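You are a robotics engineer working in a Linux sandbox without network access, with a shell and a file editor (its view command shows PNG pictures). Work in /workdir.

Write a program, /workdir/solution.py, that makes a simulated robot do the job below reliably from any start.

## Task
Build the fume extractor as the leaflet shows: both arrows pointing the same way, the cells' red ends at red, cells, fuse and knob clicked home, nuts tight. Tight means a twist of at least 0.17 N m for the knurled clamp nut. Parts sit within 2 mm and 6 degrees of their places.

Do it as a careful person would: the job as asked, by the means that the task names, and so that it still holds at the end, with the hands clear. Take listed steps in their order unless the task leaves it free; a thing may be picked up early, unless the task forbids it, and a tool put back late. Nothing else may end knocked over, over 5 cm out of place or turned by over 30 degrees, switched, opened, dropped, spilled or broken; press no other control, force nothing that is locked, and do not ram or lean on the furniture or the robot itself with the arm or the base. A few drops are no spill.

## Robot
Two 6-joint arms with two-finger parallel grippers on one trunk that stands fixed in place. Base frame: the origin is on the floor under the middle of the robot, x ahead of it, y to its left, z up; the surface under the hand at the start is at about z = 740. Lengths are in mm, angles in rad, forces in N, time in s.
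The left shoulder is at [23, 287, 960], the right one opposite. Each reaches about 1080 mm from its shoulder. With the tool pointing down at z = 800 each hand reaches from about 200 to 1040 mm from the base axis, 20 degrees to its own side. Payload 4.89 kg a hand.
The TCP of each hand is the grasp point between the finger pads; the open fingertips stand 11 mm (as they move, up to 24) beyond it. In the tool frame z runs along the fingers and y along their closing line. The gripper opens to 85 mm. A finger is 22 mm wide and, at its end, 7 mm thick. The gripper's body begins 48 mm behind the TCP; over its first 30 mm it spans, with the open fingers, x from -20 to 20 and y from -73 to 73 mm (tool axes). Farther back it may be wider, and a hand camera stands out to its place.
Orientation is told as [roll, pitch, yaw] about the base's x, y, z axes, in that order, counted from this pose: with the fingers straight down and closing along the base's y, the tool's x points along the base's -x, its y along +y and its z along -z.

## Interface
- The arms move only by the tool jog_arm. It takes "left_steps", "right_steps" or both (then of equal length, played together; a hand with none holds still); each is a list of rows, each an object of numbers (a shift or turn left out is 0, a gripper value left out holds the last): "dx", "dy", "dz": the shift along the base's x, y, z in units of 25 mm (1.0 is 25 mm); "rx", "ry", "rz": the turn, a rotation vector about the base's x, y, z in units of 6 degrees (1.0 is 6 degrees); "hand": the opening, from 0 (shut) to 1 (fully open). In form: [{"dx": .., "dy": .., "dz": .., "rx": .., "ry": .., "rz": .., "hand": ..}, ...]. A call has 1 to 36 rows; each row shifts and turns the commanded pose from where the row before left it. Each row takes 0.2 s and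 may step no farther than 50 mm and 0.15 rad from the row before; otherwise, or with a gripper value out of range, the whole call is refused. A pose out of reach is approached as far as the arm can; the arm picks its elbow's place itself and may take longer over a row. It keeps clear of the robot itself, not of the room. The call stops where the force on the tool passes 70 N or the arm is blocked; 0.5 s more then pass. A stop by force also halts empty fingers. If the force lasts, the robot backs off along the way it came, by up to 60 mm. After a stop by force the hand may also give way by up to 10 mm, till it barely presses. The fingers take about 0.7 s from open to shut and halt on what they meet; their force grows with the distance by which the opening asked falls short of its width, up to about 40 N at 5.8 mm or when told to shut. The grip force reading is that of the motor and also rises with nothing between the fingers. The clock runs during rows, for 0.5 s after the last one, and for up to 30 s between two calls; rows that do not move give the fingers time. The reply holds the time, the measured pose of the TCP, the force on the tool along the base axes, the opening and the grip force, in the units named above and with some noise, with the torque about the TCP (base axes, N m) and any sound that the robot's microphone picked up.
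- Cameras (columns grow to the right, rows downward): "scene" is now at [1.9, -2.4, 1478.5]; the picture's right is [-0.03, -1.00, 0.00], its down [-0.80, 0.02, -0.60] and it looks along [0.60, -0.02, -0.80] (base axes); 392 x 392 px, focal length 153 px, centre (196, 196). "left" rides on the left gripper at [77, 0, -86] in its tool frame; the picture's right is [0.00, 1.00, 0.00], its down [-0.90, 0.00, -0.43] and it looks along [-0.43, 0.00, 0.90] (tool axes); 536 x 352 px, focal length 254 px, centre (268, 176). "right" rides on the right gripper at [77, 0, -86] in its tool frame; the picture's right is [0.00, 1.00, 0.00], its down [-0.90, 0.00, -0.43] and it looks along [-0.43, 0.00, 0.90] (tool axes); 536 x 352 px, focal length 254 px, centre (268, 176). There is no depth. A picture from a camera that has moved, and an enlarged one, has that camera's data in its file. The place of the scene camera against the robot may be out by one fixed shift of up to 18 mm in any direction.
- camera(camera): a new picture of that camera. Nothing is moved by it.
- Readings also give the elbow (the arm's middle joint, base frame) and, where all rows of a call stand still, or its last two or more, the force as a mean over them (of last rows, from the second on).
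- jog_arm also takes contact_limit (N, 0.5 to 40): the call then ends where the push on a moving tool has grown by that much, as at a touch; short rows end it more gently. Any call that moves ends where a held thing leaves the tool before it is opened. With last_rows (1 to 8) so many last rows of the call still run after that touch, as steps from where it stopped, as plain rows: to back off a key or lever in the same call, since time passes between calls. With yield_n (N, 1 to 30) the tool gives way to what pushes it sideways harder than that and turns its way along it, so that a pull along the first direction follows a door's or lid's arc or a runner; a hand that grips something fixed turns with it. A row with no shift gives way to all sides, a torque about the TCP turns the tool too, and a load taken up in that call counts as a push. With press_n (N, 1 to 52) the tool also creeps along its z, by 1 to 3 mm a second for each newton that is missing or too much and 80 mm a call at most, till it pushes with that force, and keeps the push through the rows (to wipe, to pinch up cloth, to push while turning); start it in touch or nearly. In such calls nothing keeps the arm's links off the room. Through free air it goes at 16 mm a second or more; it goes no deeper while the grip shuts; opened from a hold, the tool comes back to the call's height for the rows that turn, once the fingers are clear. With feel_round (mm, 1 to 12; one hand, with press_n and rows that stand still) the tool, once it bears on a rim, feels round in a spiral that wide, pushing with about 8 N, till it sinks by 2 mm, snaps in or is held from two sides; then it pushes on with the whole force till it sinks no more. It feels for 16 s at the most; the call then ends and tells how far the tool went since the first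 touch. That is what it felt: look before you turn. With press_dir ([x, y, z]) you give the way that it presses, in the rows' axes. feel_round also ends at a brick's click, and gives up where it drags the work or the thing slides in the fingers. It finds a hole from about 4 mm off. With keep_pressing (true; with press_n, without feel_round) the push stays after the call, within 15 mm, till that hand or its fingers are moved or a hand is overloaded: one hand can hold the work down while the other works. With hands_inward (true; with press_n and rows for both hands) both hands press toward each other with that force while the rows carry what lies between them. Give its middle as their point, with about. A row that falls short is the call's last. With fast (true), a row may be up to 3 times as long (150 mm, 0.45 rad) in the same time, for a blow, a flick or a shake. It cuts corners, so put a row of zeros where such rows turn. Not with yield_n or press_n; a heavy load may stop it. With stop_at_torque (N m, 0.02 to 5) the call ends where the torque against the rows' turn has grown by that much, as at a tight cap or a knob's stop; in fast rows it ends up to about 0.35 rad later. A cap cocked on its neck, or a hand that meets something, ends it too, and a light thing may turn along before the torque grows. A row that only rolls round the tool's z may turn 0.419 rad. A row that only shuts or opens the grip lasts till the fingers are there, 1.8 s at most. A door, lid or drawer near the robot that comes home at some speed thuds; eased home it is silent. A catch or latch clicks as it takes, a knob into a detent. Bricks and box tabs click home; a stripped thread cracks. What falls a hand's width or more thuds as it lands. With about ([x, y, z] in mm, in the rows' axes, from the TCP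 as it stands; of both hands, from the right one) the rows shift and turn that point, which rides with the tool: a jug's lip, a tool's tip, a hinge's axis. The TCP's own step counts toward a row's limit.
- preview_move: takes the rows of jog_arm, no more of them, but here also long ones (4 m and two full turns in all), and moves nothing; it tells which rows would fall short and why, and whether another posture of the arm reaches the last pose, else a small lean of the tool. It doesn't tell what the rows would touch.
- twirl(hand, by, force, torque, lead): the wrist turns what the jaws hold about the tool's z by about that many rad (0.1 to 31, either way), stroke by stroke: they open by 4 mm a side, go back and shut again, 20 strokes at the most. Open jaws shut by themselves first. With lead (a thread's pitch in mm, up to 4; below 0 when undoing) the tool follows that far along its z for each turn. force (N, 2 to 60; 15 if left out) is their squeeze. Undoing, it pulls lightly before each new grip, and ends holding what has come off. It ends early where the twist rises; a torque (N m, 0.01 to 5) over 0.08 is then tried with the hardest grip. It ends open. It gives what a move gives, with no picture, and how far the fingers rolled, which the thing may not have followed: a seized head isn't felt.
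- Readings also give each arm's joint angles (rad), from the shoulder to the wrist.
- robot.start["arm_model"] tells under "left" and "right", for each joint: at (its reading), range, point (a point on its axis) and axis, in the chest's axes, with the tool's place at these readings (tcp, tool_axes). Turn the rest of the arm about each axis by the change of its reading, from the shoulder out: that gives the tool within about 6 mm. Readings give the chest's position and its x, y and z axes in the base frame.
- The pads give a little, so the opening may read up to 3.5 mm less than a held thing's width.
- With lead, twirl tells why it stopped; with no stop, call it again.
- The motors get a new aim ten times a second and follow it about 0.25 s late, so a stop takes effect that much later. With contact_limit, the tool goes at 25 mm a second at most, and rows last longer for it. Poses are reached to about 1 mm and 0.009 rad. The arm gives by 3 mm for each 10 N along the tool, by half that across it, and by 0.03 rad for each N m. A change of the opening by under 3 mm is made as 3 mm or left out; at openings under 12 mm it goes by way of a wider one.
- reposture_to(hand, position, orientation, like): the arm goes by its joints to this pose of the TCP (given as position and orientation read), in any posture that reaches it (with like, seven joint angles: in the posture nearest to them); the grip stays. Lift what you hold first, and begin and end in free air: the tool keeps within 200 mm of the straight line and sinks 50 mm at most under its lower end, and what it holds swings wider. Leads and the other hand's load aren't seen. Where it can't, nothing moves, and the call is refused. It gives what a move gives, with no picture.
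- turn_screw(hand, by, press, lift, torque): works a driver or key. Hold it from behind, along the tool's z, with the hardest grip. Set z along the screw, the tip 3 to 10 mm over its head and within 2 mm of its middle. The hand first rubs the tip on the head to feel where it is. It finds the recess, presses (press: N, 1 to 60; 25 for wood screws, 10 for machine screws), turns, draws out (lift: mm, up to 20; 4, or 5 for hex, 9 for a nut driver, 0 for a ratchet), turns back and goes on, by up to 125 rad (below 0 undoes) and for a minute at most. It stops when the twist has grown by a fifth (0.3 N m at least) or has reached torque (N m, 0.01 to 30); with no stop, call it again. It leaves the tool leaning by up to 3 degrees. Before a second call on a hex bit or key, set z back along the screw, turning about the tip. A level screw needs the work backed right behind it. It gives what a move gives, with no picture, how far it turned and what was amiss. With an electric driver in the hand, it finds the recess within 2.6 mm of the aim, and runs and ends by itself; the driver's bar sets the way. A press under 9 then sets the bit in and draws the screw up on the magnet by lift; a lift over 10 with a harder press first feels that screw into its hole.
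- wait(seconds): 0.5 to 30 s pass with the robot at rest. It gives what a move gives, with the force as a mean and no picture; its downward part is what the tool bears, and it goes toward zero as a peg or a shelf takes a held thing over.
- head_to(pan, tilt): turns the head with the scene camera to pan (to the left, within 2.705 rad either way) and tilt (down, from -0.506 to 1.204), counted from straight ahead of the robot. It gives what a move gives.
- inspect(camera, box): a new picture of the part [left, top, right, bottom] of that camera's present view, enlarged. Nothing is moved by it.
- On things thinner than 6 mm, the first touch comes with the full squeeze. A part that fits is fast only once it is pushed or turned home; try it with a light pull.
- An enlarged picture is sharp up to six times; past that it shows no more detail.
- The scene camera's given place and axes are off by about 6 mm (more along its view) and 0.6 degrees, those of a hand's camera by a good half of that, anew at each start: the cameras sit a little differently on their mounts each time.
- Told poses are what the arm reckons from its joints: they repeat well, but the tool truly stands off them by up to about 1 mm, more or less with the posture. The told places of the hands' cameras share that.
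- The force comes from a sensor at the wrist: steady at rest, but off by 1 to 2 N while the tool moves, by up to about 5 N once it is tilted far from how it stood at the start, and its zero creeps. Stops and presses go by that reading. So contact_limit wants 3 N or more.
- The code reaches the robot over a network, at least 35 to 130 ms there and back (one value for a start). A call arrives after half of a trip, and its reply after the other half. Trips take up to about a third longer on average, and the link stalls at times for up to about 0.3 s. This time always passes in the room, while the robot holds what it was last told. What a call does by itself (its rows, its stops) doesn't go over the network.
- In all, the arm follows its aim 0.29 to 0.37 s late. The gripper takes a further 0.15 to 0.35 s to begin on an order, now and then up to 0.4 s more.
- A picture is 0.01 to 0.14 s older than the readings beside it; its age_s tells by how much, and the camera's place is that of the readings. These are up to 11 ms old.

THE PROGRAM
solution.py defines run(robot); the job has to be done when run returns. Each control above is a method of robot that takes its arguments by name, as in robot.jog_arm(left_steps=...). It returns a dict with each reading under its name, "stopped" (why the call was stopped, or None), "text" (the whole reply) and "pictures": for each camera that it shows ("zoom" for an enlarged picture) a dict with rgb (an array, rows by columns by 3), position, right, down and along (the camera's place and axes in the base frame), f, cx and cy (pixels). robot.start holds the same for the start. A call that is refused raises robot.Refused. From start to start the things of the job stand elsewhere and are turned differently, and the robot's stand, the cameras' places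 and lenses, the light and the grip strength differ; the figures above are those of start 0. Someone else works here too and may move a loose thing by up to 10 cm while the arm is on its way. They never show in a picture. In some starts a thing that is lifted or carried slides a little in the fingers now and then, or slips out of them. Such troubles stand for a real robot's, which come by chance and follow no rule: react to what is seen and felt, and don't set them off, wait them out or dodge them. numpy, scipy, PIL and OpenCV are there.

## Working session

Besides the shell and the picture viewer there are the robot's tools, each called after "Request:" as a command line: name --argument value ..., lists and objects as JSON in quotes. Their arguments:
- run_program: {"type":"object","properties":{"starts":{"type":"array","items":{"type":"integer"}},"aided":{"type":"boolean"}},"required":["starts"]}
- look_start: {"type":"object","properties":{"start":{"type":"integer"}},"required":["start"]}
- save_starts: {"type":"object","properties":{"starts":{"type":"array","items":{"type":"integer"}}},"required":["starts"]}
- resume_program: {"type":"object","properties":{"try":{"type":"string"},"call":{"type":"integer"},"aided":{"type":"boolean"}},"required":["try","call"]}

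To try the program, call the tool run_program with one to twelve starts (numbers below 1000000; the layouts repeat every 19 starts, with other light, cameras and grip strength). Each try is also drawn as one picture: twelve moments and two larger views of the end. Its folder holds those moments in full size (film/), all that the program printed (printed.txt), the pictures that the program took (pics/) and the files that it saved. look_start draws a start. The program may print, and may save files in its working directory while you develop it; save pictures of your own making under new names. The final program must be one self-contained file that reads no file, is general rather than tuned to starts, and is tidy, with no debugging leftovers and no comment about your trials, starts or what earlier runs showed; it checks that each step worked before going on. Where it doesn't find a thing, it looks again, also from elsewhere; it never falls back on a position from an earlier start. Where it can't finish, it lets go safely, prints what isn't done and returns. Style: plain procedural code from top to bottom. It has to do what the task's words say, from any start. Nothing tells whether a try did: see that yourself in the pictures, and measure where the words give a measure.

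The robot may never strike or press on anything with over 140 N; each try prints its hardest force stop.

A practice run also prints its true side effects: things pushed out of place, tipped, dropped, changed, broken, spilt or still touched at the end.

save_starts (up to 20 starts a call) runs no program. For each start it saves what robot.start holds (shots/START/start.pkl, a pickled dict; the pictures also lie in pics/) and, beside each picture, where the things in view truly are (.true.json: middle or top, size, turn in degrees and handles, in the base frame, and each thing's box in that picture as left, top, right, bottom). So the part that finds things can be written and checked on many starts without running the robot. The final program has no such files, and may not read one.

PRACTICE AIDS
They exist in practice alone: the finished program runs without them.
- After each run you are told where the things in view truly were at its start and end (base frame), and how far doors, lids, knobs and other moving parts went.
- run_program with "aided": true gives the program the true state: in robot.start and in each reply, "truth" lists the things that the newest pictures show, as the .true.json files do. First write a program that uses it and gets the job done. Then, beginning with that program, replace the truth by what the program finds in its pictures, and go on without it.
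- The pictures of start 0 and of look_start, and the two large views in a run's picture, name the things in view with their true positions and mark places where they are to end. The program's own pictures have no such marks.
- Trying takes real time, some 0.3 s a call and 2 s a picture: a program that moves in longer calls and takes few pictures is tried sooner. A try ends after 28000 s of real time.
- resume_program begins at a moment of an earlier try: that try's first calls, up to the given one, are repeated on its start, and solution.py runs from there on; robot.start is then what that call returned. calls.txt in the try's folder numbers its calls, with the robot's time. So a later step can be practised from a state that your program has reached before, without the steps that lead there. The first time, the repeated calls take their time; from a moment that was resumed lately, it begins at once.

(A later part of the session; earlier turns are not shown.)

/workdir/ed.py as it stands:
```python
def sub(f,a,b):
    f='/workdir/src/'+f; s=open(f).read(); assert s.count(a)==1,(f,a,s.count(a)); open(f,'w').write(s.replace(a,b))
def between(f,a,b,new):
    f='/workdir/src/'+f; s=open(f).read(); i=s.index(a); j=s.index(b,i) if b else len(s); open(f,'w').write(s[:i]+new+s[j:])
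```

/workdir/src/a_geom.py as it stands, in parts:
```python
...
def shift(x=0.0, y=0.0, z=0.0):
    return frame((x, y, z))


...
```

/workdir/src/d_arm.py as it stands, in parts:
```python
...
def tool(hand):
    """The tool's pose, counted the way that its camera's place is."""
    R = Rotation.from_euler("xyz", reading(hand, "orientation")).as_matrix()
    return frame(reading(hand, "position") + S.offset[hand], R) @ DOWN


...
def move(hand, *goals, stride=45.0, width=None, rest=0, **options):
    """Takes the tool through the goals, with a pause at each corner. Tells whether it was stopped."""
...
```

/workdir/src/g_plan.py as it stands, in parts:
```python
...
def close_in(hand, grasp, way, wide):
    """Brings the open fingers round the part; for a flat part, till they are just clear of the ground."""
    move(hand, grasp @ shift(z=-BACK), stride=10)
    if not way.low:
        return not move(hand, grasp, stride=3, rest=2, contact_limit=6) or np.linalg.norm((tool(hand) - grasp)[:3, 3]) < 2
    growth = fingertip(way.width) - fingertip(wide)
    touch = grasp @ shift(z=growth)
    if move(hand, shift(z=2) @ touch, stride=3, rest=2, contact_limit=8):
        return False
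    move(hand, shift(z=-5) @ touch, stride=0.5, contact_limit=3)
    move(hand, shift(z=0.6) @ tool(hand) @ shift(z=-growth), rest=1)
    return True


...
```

```bash
cd /workdir; cat src/a_geom.py src/ba_parts.py src/bb_kinds.py; cat x0.py; cat build.py; cat lg.sh
```

```text
"""Builds the fume extractor in the leaflet's order.

The hands' cameras are first trued on the housing. Then each part is found by fitting its model to pictures, taken
with a hold that suits its seat, measured in the fingers, lowered by feel, fastened, and looked at before the next."""

import functools
import itertools
from types import SimpleNamespace

import cv2
import numpy as np
from scipy.optimize import least_squares
from scipy.spatial import ConvexHull
from scipy.spatial.distance import cdist
from scipy.spatial.transform import Rotation

X, Y, Z = np.eye(3)
TABLE = 740.0
S = SimpleNamespace()  # the robot, its last readings, and what is known of the scene
PLACE, MOUNT = {}, {}  # for each camera, its told pose on the tool, and how it truly sits against that


# ---------------------------------------------------------------- poses (4 x 4, mm)

def frame(p=(0, 0, 0), R=None):
    T = np.eye(4)
    T[:3, 3] = p
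    if R is not None:
        T[:3, :3] = R
    return T


def turn(axis, degrees):
    """A pose that turns about an axis through the origin."""
    return frame(R=Rotation.from_rotvec(unit(axis) * np.radians(degrees)).as_matrix())


def shift(x=0.0, y=0.0, z=0.0):
    return frame((x, y, z))


def nudge(step):
    """The pose for three shifts and a rotation vector."""
    return frame(step[:3], Rotation.from_rotvec(step[3:]).as_matrix())


def difference(T):
    """The three shifts and the rotation vector of a pose."""
    return np.r_[T[:3, 3], Rotation.from_matrix(T[:3, :3]).as_rotvec()]


def inv(T):
    return frame(-T[:3, :3].T @ T[:3, 3], T[:3, :3].T)


def carry(T, points):
    return np.asarray(points, float) @ T[:3, :3].T + T[:3, 3]


def unit(v):
    v = np.asarray(v, float)
    return v / np.maximum(np.linalg.norm(v, axis=-1, keepdims=True), 1e-9)


def angle(a, b):
    return np.degrees(np.arccos(np.clip(unit(a) @ unit(b), -1, 1)))


def axes(p, y, z):
    """The pose at p with this z axis, its y axis as near to y as can be."""
    z = unit(z)
    x = unit(np.cross(y, z))
    return frame(p, np.stack([x, np.cross(z, x), z], 1))


# ---------------------------------------------------------------- shapes

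def box(x0, x1, y0, y1, z0, z1):
    return np.array(list(itertools.product((x0, x1), (y0, y1), (z0, z1))), float)


def ring(radius, z, x=0.0, y=0.0, sides=32):
    a = np.arange(sides) * 2 * np.pi / sides
    return np.stack([x + radius * np.cos(a), y + radius * np.sin(a), np.full(sides, float(z))], 1)


def rod(radius, z0, z1, x=0.0, y=0.0, sides=32):
    return np.r_[ring(radius, z0, x, y, sides), ring(radius, z1, x, y, sides)]


def oblong(x0, x1, y0, y1, z):
    return np.array([(x0, y0, z), (x1, y0, z), (x1, y1, z), (x0, y1, z)], float)


def shape(solids, marks=(), spacing=1.5, plain=()):
    """A model from convex solids and flat marks (outline, normal), with points along its edges.
    The plain solids only hide things: their edges are not looked for."""
    edges, planes = [], []
    for count, corners in enumerate(list(solids) + list(plain)):
        hull = ConvexHull(corners)
        planes.append(np.unique(hull.equations.round(6), axis=0))
        normals = hull.equations[:, :3]
        for i, neighbours in enumerate(hull.neighbors if count < len(solids) else ()):
            for k, j in enumerate(neighbours):
                bend = normals[i] @ normals[j]
                if j > i and bend < 0.99999:
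                    a, b = corners[np.delete(hull.simplices[i], k)]
                    edges.append((a, b, normals[i], normals[j], bend < 0.75))
    for outline, normal in marks:
        edges += [(a, b, normal, normal, True) for a, b in zip(outline, np.roll(outline, -1, 0))]
    rows = []
    for a, b, n1, n2, sharp in edges:
        n = max(1, int(np.linalg.norm(b - a) / spacing))
        rows += [np.r_[a + (b - a) * (k + 0.5) / n, unit(b - a), n1, n2, sharp] for k in range(n)]
    rows = np.array(rows).reshape(-1, 13)
    corners = list(solids) + list(plain)
    middles = np.array([c.mean(0) for c in corners])
    return SimpleNamespace(corners=corners, planes=planes, middles=middles, points=rows[:, :3], along=rows[:, 3:6],
                           radii=np.array([np.linalg.norm(c - m, axis=1).max() for c, m in zip(corners, middles)]),
                           n1=rows[:, 6:9], n2=rows[:, 9:12], sharp=rows[:, 12] > 0, hull=np.vstack(corners))


def hidden(model, T, points, eye, margin=-0.15):
    """Which points the model at pose T hides from the eye."""
    local, eye = carry(inv(T), points), carry(inv(T), eye)
    out = np.zeros(len(points), bool)
    middle = local.mean(0)
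    share = np.clip((model.middles - middle) @ (eye - middle) / np.sum((eye - middle) ** 2), 0, 1)
    apart = np.linalg.norm(model.middles - middle - share[:, None] * (eye - middle), axis=1) - model.radii - margin
    for k in np.flatnonzero(apart < np.linalg.norm(local - middle, axis=1).max()):
        planes = model.planes[k]
        start = local @ planes[:, :3].T + planes[:, 3] - margin
        end = planes[:, :3] @ eye + planes[:, 3] - margin
        near = np.flatnonzero(~((start > 0) & (end > 0)).any(1) & ~out)
        start = start[near]
        cross = start / np.where(np.abs(start - end) < 1e-9, 1e-9, start - end)
        out[near] = np.where(start > 0, cross, 0).max(1) < np.where(end > 0, cross, 1).min(1)
    return out


def skin(solid, count=120):
    """Points spread over a convex solid's surface, with their normals."""
    hull = ConvexHull(solid)
    a, b, c = np.moveaxis(solid[hull.simplices], 1, 0)
    area = np.cumsum(np.linalg.norm(np.cross(b - a, c - a), axis=1))
    k = np.arange(count) + 0.5
    face = np.searchsorted(area, k / count * area[-1])
    u, v = np.sqrt(k * 0.7549 % 1)[:, None], (k * 0.5698 % 1)[:, None]
    return a[face] * (1 - u) + b[face] * u * (1 - v) + c[face] * u * v, hull.equations[face, :3]


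def block(x, y, half_x, half_y, height):
    return box(x - half_x, x + half_x, y - half_y, y + half_y, 0, height)


def rounded(half_x, half_y, radius, z0, z1):
    return np.array([(sx * (half_x - radius + radius * np.cos(a)), sy * (half_y - radius + radius * np.sin(a)), z)
                     for sx in (-1, 1) for sy in (-1, 1) for a in np.radians([0, 22.5, 45, 67.5, 90]) for z in (z0, z1)])


def along_y(points):
    """The same shape with its y and z changed over."""
    return np.asarray(points, float)[:, [0, 2, 1]]


def arrow(tail, neck, point, shaft, head, z):
    return np.array([(shaft, tail, z), (shaft, neck, z), (head, neck, z), (0, point, z),
                     (-head, neck, z), (-shaft, neck, z), (-shaft, tail, z)], float)


# ---------------------------------------------------------------- the housing and its board
# Housing axes: the origin lies under its middle, x runs from the cells to the duct, the air goes to -y.
# The board's axes are the same, lower by the housing's feet.

DUCT_X, DUCT_TOP, FLOOR, FEET, BOARD = 32.0, 64.75, 4.0, 0.9, 10.0
SLOTS = [(-63.4, 3), (-35.6, 25), (-4.4, 10), (21.4, 14), (45.1, 6), (63.4, 3)]
STUDS = [(-7.4, -57.9), (71.4, 57.9)]
HOLDERS = [(-28.0, 36.0), (-61.0, 36.0)]
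SHAFT, SOCKET = (-50.0, -58.0), (-50.0, -28.0)
RACK = [(-124, 10), (-80, 3), (-30, 25), (22, 6), (66, 3), (112, 14)]
RACK_Y = 160.0


def housing_model():
    solids = [box(-79.7, 80, -77.7, 77.7, 0, FLOOR), box(-75.5, -24.3, -75.5, -12.4, FLOOR, 23.6),
              box(-4.6, 4.6, -12, 12, 23.6, 32) + (*SOCKET, 0),
              np.r_[rod(3, 23.6, 34.5, *SHAFT, 16), ring(2.3, 35.3, *SHAFT, 16)]]
    ends = [-71.25] + [y + side * (thick / 2 + 0.33) for y, thick in SLOTS for side in (-1, 1)] + [71.25]
    for side in (-1, 1):
        rib, wall, outside = DUCT_X + side * np.array([26.4, 30.4, 34.45])
        solids.append(box(wall, outside, -71.25, 71.25, FLOOR, DUCT_TOP))
        solids += [np.r_[box(rib, wall, a, b, FLOOR, 61.5), oblong(rib, wall, a + 1.6, b - 1.6, 64.55)]
                   for a, b in zip(ends[::2], ends[1::2])]
    for x, y in STUDS:
        solids += [rod(7, FLOOR, DUCT_TOP + 0.2, x, y), rod(2.45, DUCT_TOP, 72.2, x, y, 16)]
    marks = [(carry(shift(-2.45, 0, 45.3) @ turn(Y, -90), arrow(22, -4.2, -22.3, 4.2, 11.5, 0)), -X)]
    marks += [(oblong(-0.55, 0.55, y - 2.7, y + 2.7, 32) + (*SOCKET, 0), Z) for y in (-4.6, 4.6)]
    for x, y in HOLDERS:
        for side in (-1, 1):
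            solids.append(box(x - 10.7, x + 10.7, y + side * 33.35, y + side * 36.85, FLOOR, 22.85))
            solids += [box(x + side * 9.8, x + side * 12.4, y + at - 2.85, y + at + 2.85, FLOOR, 17.6) for at in (-24, 24)]
        marks += [(oblong(x - 3.3, x + 3.3, 21.45, 23.15, FLOOR), Z), (oblong(x - 0.85, x + 0.85, 19, 25.6, FLOOR), Z)]
    return shape(solids, marks, spacing=2.0)


def board_model():
    """The board with its rack, cradles, rests and stops."""
    solids = [box(-152, 148, -220, 220, -BOARD, 0), block(-124, -40, 6, 13, 8)]
    for side in (-1, 1):
        solids += [block(x + side * (thick / 2 + 2.6), RACK_Y, 1.9, 21.8, 13) for x, thick in RACK]
        solids.append(block(66 + side * 36, -160, 4, 30, 8))
        for other in (-1, 1):
            solids += [block(x + other * 11.1, -160 + side * 24, 1.45, 3, 13) for x in (-78, -38)]
            solids += [block(side * 83.6, other * 51, 3, 10, 6), block(side * 52, other * 81.5, 10, 3, 6)]
        solids += [block(x, -160 + side * 24, 9.7, 3, 3.5) for x in (-78, -38)]
    return shape([], plain=solids)


HOUSING, FIXTURES = housing_model(), board_model()
RAISED = shape([], plain=FIXTURES.corners[1:])
ELECTRICS = shape([], plain=[solid for solid in HOUSING.corners if solid[:, 0].max() < -15])
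LEAFLET = shape([], plain=[np.r_[oblong(160, 400, -270, 270, -BOARD), oblong(340, 400, -270, 270, 270)]])


# ---------------------------------------------------------------- the gripper, in the tool's axes

FULL_OPENING, PAD_HALF = 85.0, 11.0
CAMERA = axes((76.6, 0, -86.2), (-0.9028, 0, -0.43), (-0.43, 0, 0.9028))


def fingertip(opening):
    """How far the fingertips stand beyond the TCP."""
    return np.sqrt(57.5 ** 2 - (opening / 2 - 5.7) ** 2) - 33.15


def both_sides(solids):
    return [solid * (1, side, 1) for solid in solids for side in (-1, 1)]


def crust(solids, spacing):
    """Points all over the solids' faces and edges."""
    faces = [skin(solid, int(ConvexHull(solid).area / (1.5 * spacing) ** 2))[0] for solid in solids]
    return np.vstack([*solids, *faces, shape(solids, spacing=spacing).points])


@functools.cache
def gripper(opening):
    """The hand at an opening: its pads as a camera sees them, what of it blocks the view, and points that must stay clear."""
    y, z = opening / 2, fingertip(opening)
    outline = [(x, z - 37.3) for x in (-PAD_HALF, PAD_HALF)]
    outline += [(side * (6 + 5 * np.cos(a)), z - 5 + 5 * np.sin(a)) for side in (-1, 1) for a in np.radians([0, 30, 60, 90])]
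    pads = [np.array([(u, y + depth, v) for u, v in outline for depth in layer]) for layer in ((0, 1.55), (1.55, 6.6))]
    elbow = 62 + 0.14 * opening
    fingers = [box(-PAD_HALF, PAD_HALF, y, y + 7, z - 37.5, z),
               np.r_[oblong(-7, 7, y + 6, y + 13, z - 6.5), box(-8, 8, y + 3, y + 32, z - 56, z - 44)]]
    links = [np.r_[box(-15, 15, y + 1, y + 14, z - 50, z - 37), box(-20, 20, 8, 21, -82, -66)],
             np.r_[box(-13, 13, y + 20, y + 33, z - 56, z - 44), box(-17, 17, 40, elbow, -86, -60)]]
    body = [np.r_[oblong(-20, 20, -22, 22, -48), box(-20, 20, -42, 42, -101, -76)], rod(39, -165, -101, sides=16),
            box(-58, -32, -18, 18, -120, -82), box(36, 70, -8, 8, -126, -100),
            np.array([(u, side * 15, v) for u, v in ((63, -94), (87, -82), (99, -105), (77, -115)) for side in (-1, 1)], float)]
    return SimpleNamespace(pads=shape(both_sides(pads), spacing=1.0),
                           blind=shape([], plain=both_sides(fingers + links) + body[:1]),
                           whole=shape([], plain=both_sides(fingers + links) + body),
                           fingers=crust(both_sides(fingers), 2.0), body=crust(both_sides(links) + body, 6.0))


# ---------------------------------------------------------------- the loose parts, each in the axes it has when built in

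ANY_TURNS = Rotation.random(20000, 0).as_matrix()


def spins(axis, count):
    return [turn(axis, 360 * k / count) for k in range(count)]


def upright(up):
    """The turn that brings this axis of a part to the top."""
    return inv(axes((0, 0, 0), X if abs(up[1]) > 0.9 else Y, up))


def patch(points, normal):
    return np.asarray(points, float), np.tile(normal, (len(points), 1))


def hold(tip, closing, approach, width, cost=0.0, give=2):
    """A way to hold a part, with either finger on either side. G is the tool's pose in the part's axes.
    tip: where the middle of the fingers' ends comes. give: how much higher they may take it."""
    return [SimpleNamespace(G=axes(tip, side * closing, approach) @ shift(z=-fingertip(width)), width=width, cost=cost,
                            give=give, low=False) for side in (1, -1)]


def leaning(corner, closing, up, toward, degrees, width, cost, low=False):
    """A hold for turning a part over: the hand leans from up toward another axis, its pads' lowest corner at corner.
    low: the corner must come as near to the ground as it can."""
    s, c = np.sin(np.radians(degrees)), np.cos(np.radians(degrees))
    holds = hold(corner + PAD_HALF * (s * up - c * toward), closing, -c * up - s * toward, width, cost)
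    for way in holds:
        way.low = low
    return holds


def rolling(ground, up, radius, degrees, cost):
    """A leaning hold that stays clear of the ground both while a round part stands on this end and while it lies."""
    corner = (ground + 1.3 * up) * Z + (2 * PAD_HALF * np.cos(np.radians(degrees)) - radius + 1.3) * Y
    return leaning(corner, X, up * Z, Y, degrees, 2 * radius, cost)


def distinct(turns, alike, degrees):
    """Poses from those of the turns that lie so far apart, not counting what leaves the part as it was."""
    kept = []
    while len(turns):
        kept.append(frame(R=turns[0]))
        same = np.array([(kept[-1] @ T)[:3, :3] for T in alike])
        turns = turns[np.einsum("nij,kij->nk", turns, same).max(1) < 1 + 2 * np.cos(np.radians(degrees))]
    return kept


def kind(name, model, paint, alike, ups, holds, round_about=None, thick=None, berths=(), shows=1.0, lean=180):
    """paint: colours with the spots that show them. alike: the turns that leave the part as it was.
    ups: the axes that may point up when it is set down, the best first. lean: how far it may tilt after a fall.
    round_about: the axis of a round part. thick: that of a plate.
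    berths: its poses in the places that the board has for it. shows: the share of its edges that stand out."""
    middle = (model.hull.min(0) + model.hull.max(0)) / 2
    size = np.ptp(model.hull, axis=0).max()
    level = np.array([(turn(Z, yaw) @ upright(up))[:3, :3] for up in ups for yaw in range(0, 360, 10 if size > 50 else 15)])
    tumbled = np.r_[level, ANY_TURNS[ANY_TURNS[:, 2, 2] > np.cos(np.radians(lean))]]
    return SimpleNamespace(name=name, model=model, paint=paint, alike=alike, ups=ups, holds=holds,
                           rests=distinct(level, alike, 6), tumbles=distinct(tumbled, alike, np.clip(1150 / size, 12, 22)),
                           round_about=round_about, thick=thick, berths=berths, shows=shows, middle=middle, size=size,
                           crust=crust(model.corners, min(4.0, size / 10)))


def in_rack(thick):
    return [shift(x, RACK_Y, 30) @ turn(Z, 90) for x, gap in RACK if gap == thick]


def plate_kind(name, thick, colour, inner):
    body = box(-30, 30, -thick / 2, thick / 2, -30, 30)
    marks = [(along_y(outline) + side * thick / 2 * Y, side * Y) for outline in inner for side in (-1, 1)]
    points, normals = skin(body, 500)
    rim = np.abs(points[:, [0, 2]]).max(1) > 26.5
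    holds = hold(15 * Z, Y, -Z, thick, give=10)
    for degrees in (40, 50):
        holds += leaning(25 * Z + (1 - thick / 2) * Y, X, Y, Z, degrees, 60, 40, low=thick < 8)
    return kind(name, shape([body], marks), [(colour, points[rim], normals[rim])],
                [a @ b for a in spins(Y, 4) for b in spins(Z, 2)], [Z, Y], holds, thick=thick, berths=in_rack(thick))


def fan_kind():
    body = along_y(rounded(30, 30, 2.3, -12.5, 12.5))
    marks = [(carry(side, arrow(10.6, -1.95, -10.8, 1.8, 5.55, 30)), side[:3, 2]) for side in spins(Y, 4)]
    marks += [(along_y(ring(radius, side * 12.5)), side * Y) for radius, side in ((27.85, 1), (27.85, -1), (11, -1))]
    paint = [("black", *skin(body)), ("white", *patch(along_y(ring(6, -12.5, sides=8)), -Y)),
             ("black", *patch(along_y(ring(6, 12.5, sides=8)), Y))]
    for side in spins(Y, 4):
        head = np.array([(-3, -3.6, 30), (3, -3.6, 30), (0, -6, 30)])
        paint += [("white", *patch(carry(side, head), side[:3, 2])),
                  ("black", *patch(carry(side, head[:2] * (1.3, -1, 1)), side[:3, 2]))]
    holds = hold(17 * Z, Y, -Z, 25, give=4)
    for side, degrees in itertools.product((-1, 1), (35, 45, 55)):
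        holds += leaning(14 * Z - side * 7 * Y, X, side * Y, Z, degrees, 60, 10)
    return kind("fan", shape([body], marks), paint, spins(Y, 4), [Z, Y, -Y], holds, berths=in_rack(25))


def cell_kind():
    red, purple = along_y(rod(9.25, -31.85, -22.3)), along_y(rod(9.25, -22.3, 31.85))
    model = shape([red, purple], [(along_y(ring(6.85, 31.85)), Y)], 1.2, plain=[along_y(rod(3.9, -33.2, -31.85, sides=8))])
    holds = [way for along in (0, -5, 5) for way in hold(along * Y - 4.5 * Z, X, -Z, 18.5, abs(along), give=1)]
    return kind("cell", model, [("purple", *skin(purple)), ("red", *skin(red))], spins(Y, 36), [Z], holds, Y)


def fuse_kind():
    body = box(-2.3, 2.3, -9.4, 9.4, 6.5, 18.5)
    blades = [box(-0.33, 0.33, y - 2.6, y + 2.6, 0, 6.5) for y in (-4.6, 4.6)]
    holds = hold(9 * Z, X, -Z, 5) + hold((-1.3, 0, 12.5), Y, -X, 19, 30)
    for degrees in (30, 38, 45):
        holds += leaning(np.array([-1.3, 0, 16.5]), Y, X, Z, degrees, 19, degrees / 3, low=True)
    return kind("fuse", shape([body] + blades, spacing=0.7), [("yellow", *skin(body))], spins(Z, 2), [X, Z], holds)


def knob_kind():
    body = np.r_[rod(9.8, 0, 15.3), ring(9.3, 15.8)]
    paint = [("red", *skin(body)), ("red", *patch(ring(1.5, 15.8, sides=6), Z)), ("hole", *patch(ring(1.5, 0, sides=6), -Z))]
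    holds = hold(4 * Z, X, -Z, 20, give=4)
    for ground, up, degrees in ((0, 1, 60), (0, 1, 45), (15.8, -1, 60), (15.8, -1, 45)):
        holds += rolling(ground, up, 10, degrees, 10)
    return kind("knob", shape([body], [(ring(3.15, 0, sides=16), -Z)], 0.8), paint, spins(Z, 24), [Z, X, -Z], holds, Z)


def nut_kind():
    body, hub = carry(turn(Z, 15), rod(12, 6, 16, sides=12)), rod(6.5, 0, 6)
    marks = [(ring(2.8, 0, sides=16), -Z), (ring(2.8, 16, sides=16), Z)]
    holds = hold(6 * Z, X, -Z, 23.2, give=3) + rolling(0, 1, 11.6, 45, 10) + rolling(0, 1, 11.6, 55, 10)
    holds += rolling(16, -1, 11.6, 60, 10) + rolling(16, -1, 11.6, 54, 16)
    return kind("nut", shape([body, hub], marks, 0.8), [("dark", *skin(body)), ("dark", *skin(hub))],
                spins(Z, 12), [Z, X, -Z], holds, Z)


def cover_kind():
    plate, handle = rounded(47.45, 71.45, 5, 0, 4), box(-6, 6, -19.8, 19.8, 4, 25.6)
    marks = [(ring(2.9, 4, side * 39.45, side * 57.9, 16), Z) for side in (-1, 1)]
    return kind("cover", shape([plate, handle], marks, 2.0), [("grey", *skin(plate))], spins(Z, 2), [Z],
                hold(8 * Z, X, -Z, 12, give=4) + hold(8 * Z, Y, -Z, 40, 5, give=4),
                berths=[shift(66, -160, 8) @ turn(Z, 90)], shows=0.82, lean=35)


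FRAME = [oblong(-26, 26, -26, 26, 0)]
FAN, CELL, FUSE, KNOB, NUT, COVER = fan_kind(), cell_kind(), fuse_kind(), knob_kind(), nut_kind(), cover_kind()
DUST = plate_kind("dust filter", 6, "blue", FRAME)
PLEATED = plate_kind("pleated filter", 14, "pale", FRAME)
CARBON = plate_kind("carbon filter", 10, "green", FRAME)
GUARD = plate_kind("wire guard", 3, "plain", [ring(radius, 0) for radius in (27, 20.7, 14.1)])
_N.most = 14
"""build.py [experiment.py] : joins src into solution.py, with the development tail and an experiment if one is named"""
import sys, glob
s=''.join(open(f).read() for f in sorted(glob.glob('/workdir/src/*.py')))
if len(sys.argv)>1:
    s+=open('/workdir/devtail.py').read()
    for f in sys.argv[1:]: s+='\n'+open(f).read()
open('/workdir/solution.py','w').write(s); compile(s,'solution.py','exec'); print(s.count('\n'),'lines')
#!/bin/bash
# lg.sh run from to  [all]
if [ -z "$4" ]; then F='jog_arm|housing|seek|settle'; else F='housing (left|right)|seek'; fi
awk "/$2/{p=1} p{print} p&&/$3/{exit}" runs/$1/log.txt | grep -v -E "$F" | sed -e 's/stopped in row/STOP row/; s/: the force on the tool changed by as much as was asked//; s/ M=\[[^]]*\]//; s/ (left hand)//; s/ (right hand)//; s/contact_limit/cl/; s/, .press_dir.: \[0, 0, -1\]//' | cut -c1-${W:-190}
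```

```bash
cd /workdir; cat > /tmp/e.py <<'EOF'
exec(open('/workdir/ed.py').read())
sub('g_plan.py','''    move(hand, shift(z=-5) @ touch, stride=0.5, contact_limit=3)
    move(hand, shift(z=0.6) @ tool(hand) @ shift(z=-growth), rest=1)
''','''    grounded = move(hand, shift(z=-5) @ touch, stride=0.5, contact_limit=3)
    move(hand, shift(z=0.6) @ tool(hand) @ shift(z=-growth) if grounded else grasp, rest=1)
''')
EOF
python3 /tmp/e.py; python3 build.py x0.py; python3 unused.py
```

```text
1915 lines
unused ['_json', '_glob', 'say', 'layout']
dups ['settle', 'recognise', 'best_of', 'call', 'housing_in', 'resting', 'best_plan', 'check_hold', 'build_in', 'run', '_N']
long lines [(1839, 194), (1845, 137), (1847, 142), (1853, 160), (1862, 137), (1866, 196), (1872, 254), (1879, 260), (1887, 253), (1897, 135), (1901, 174), (1902, 165), (1908, 339)]
[]
```

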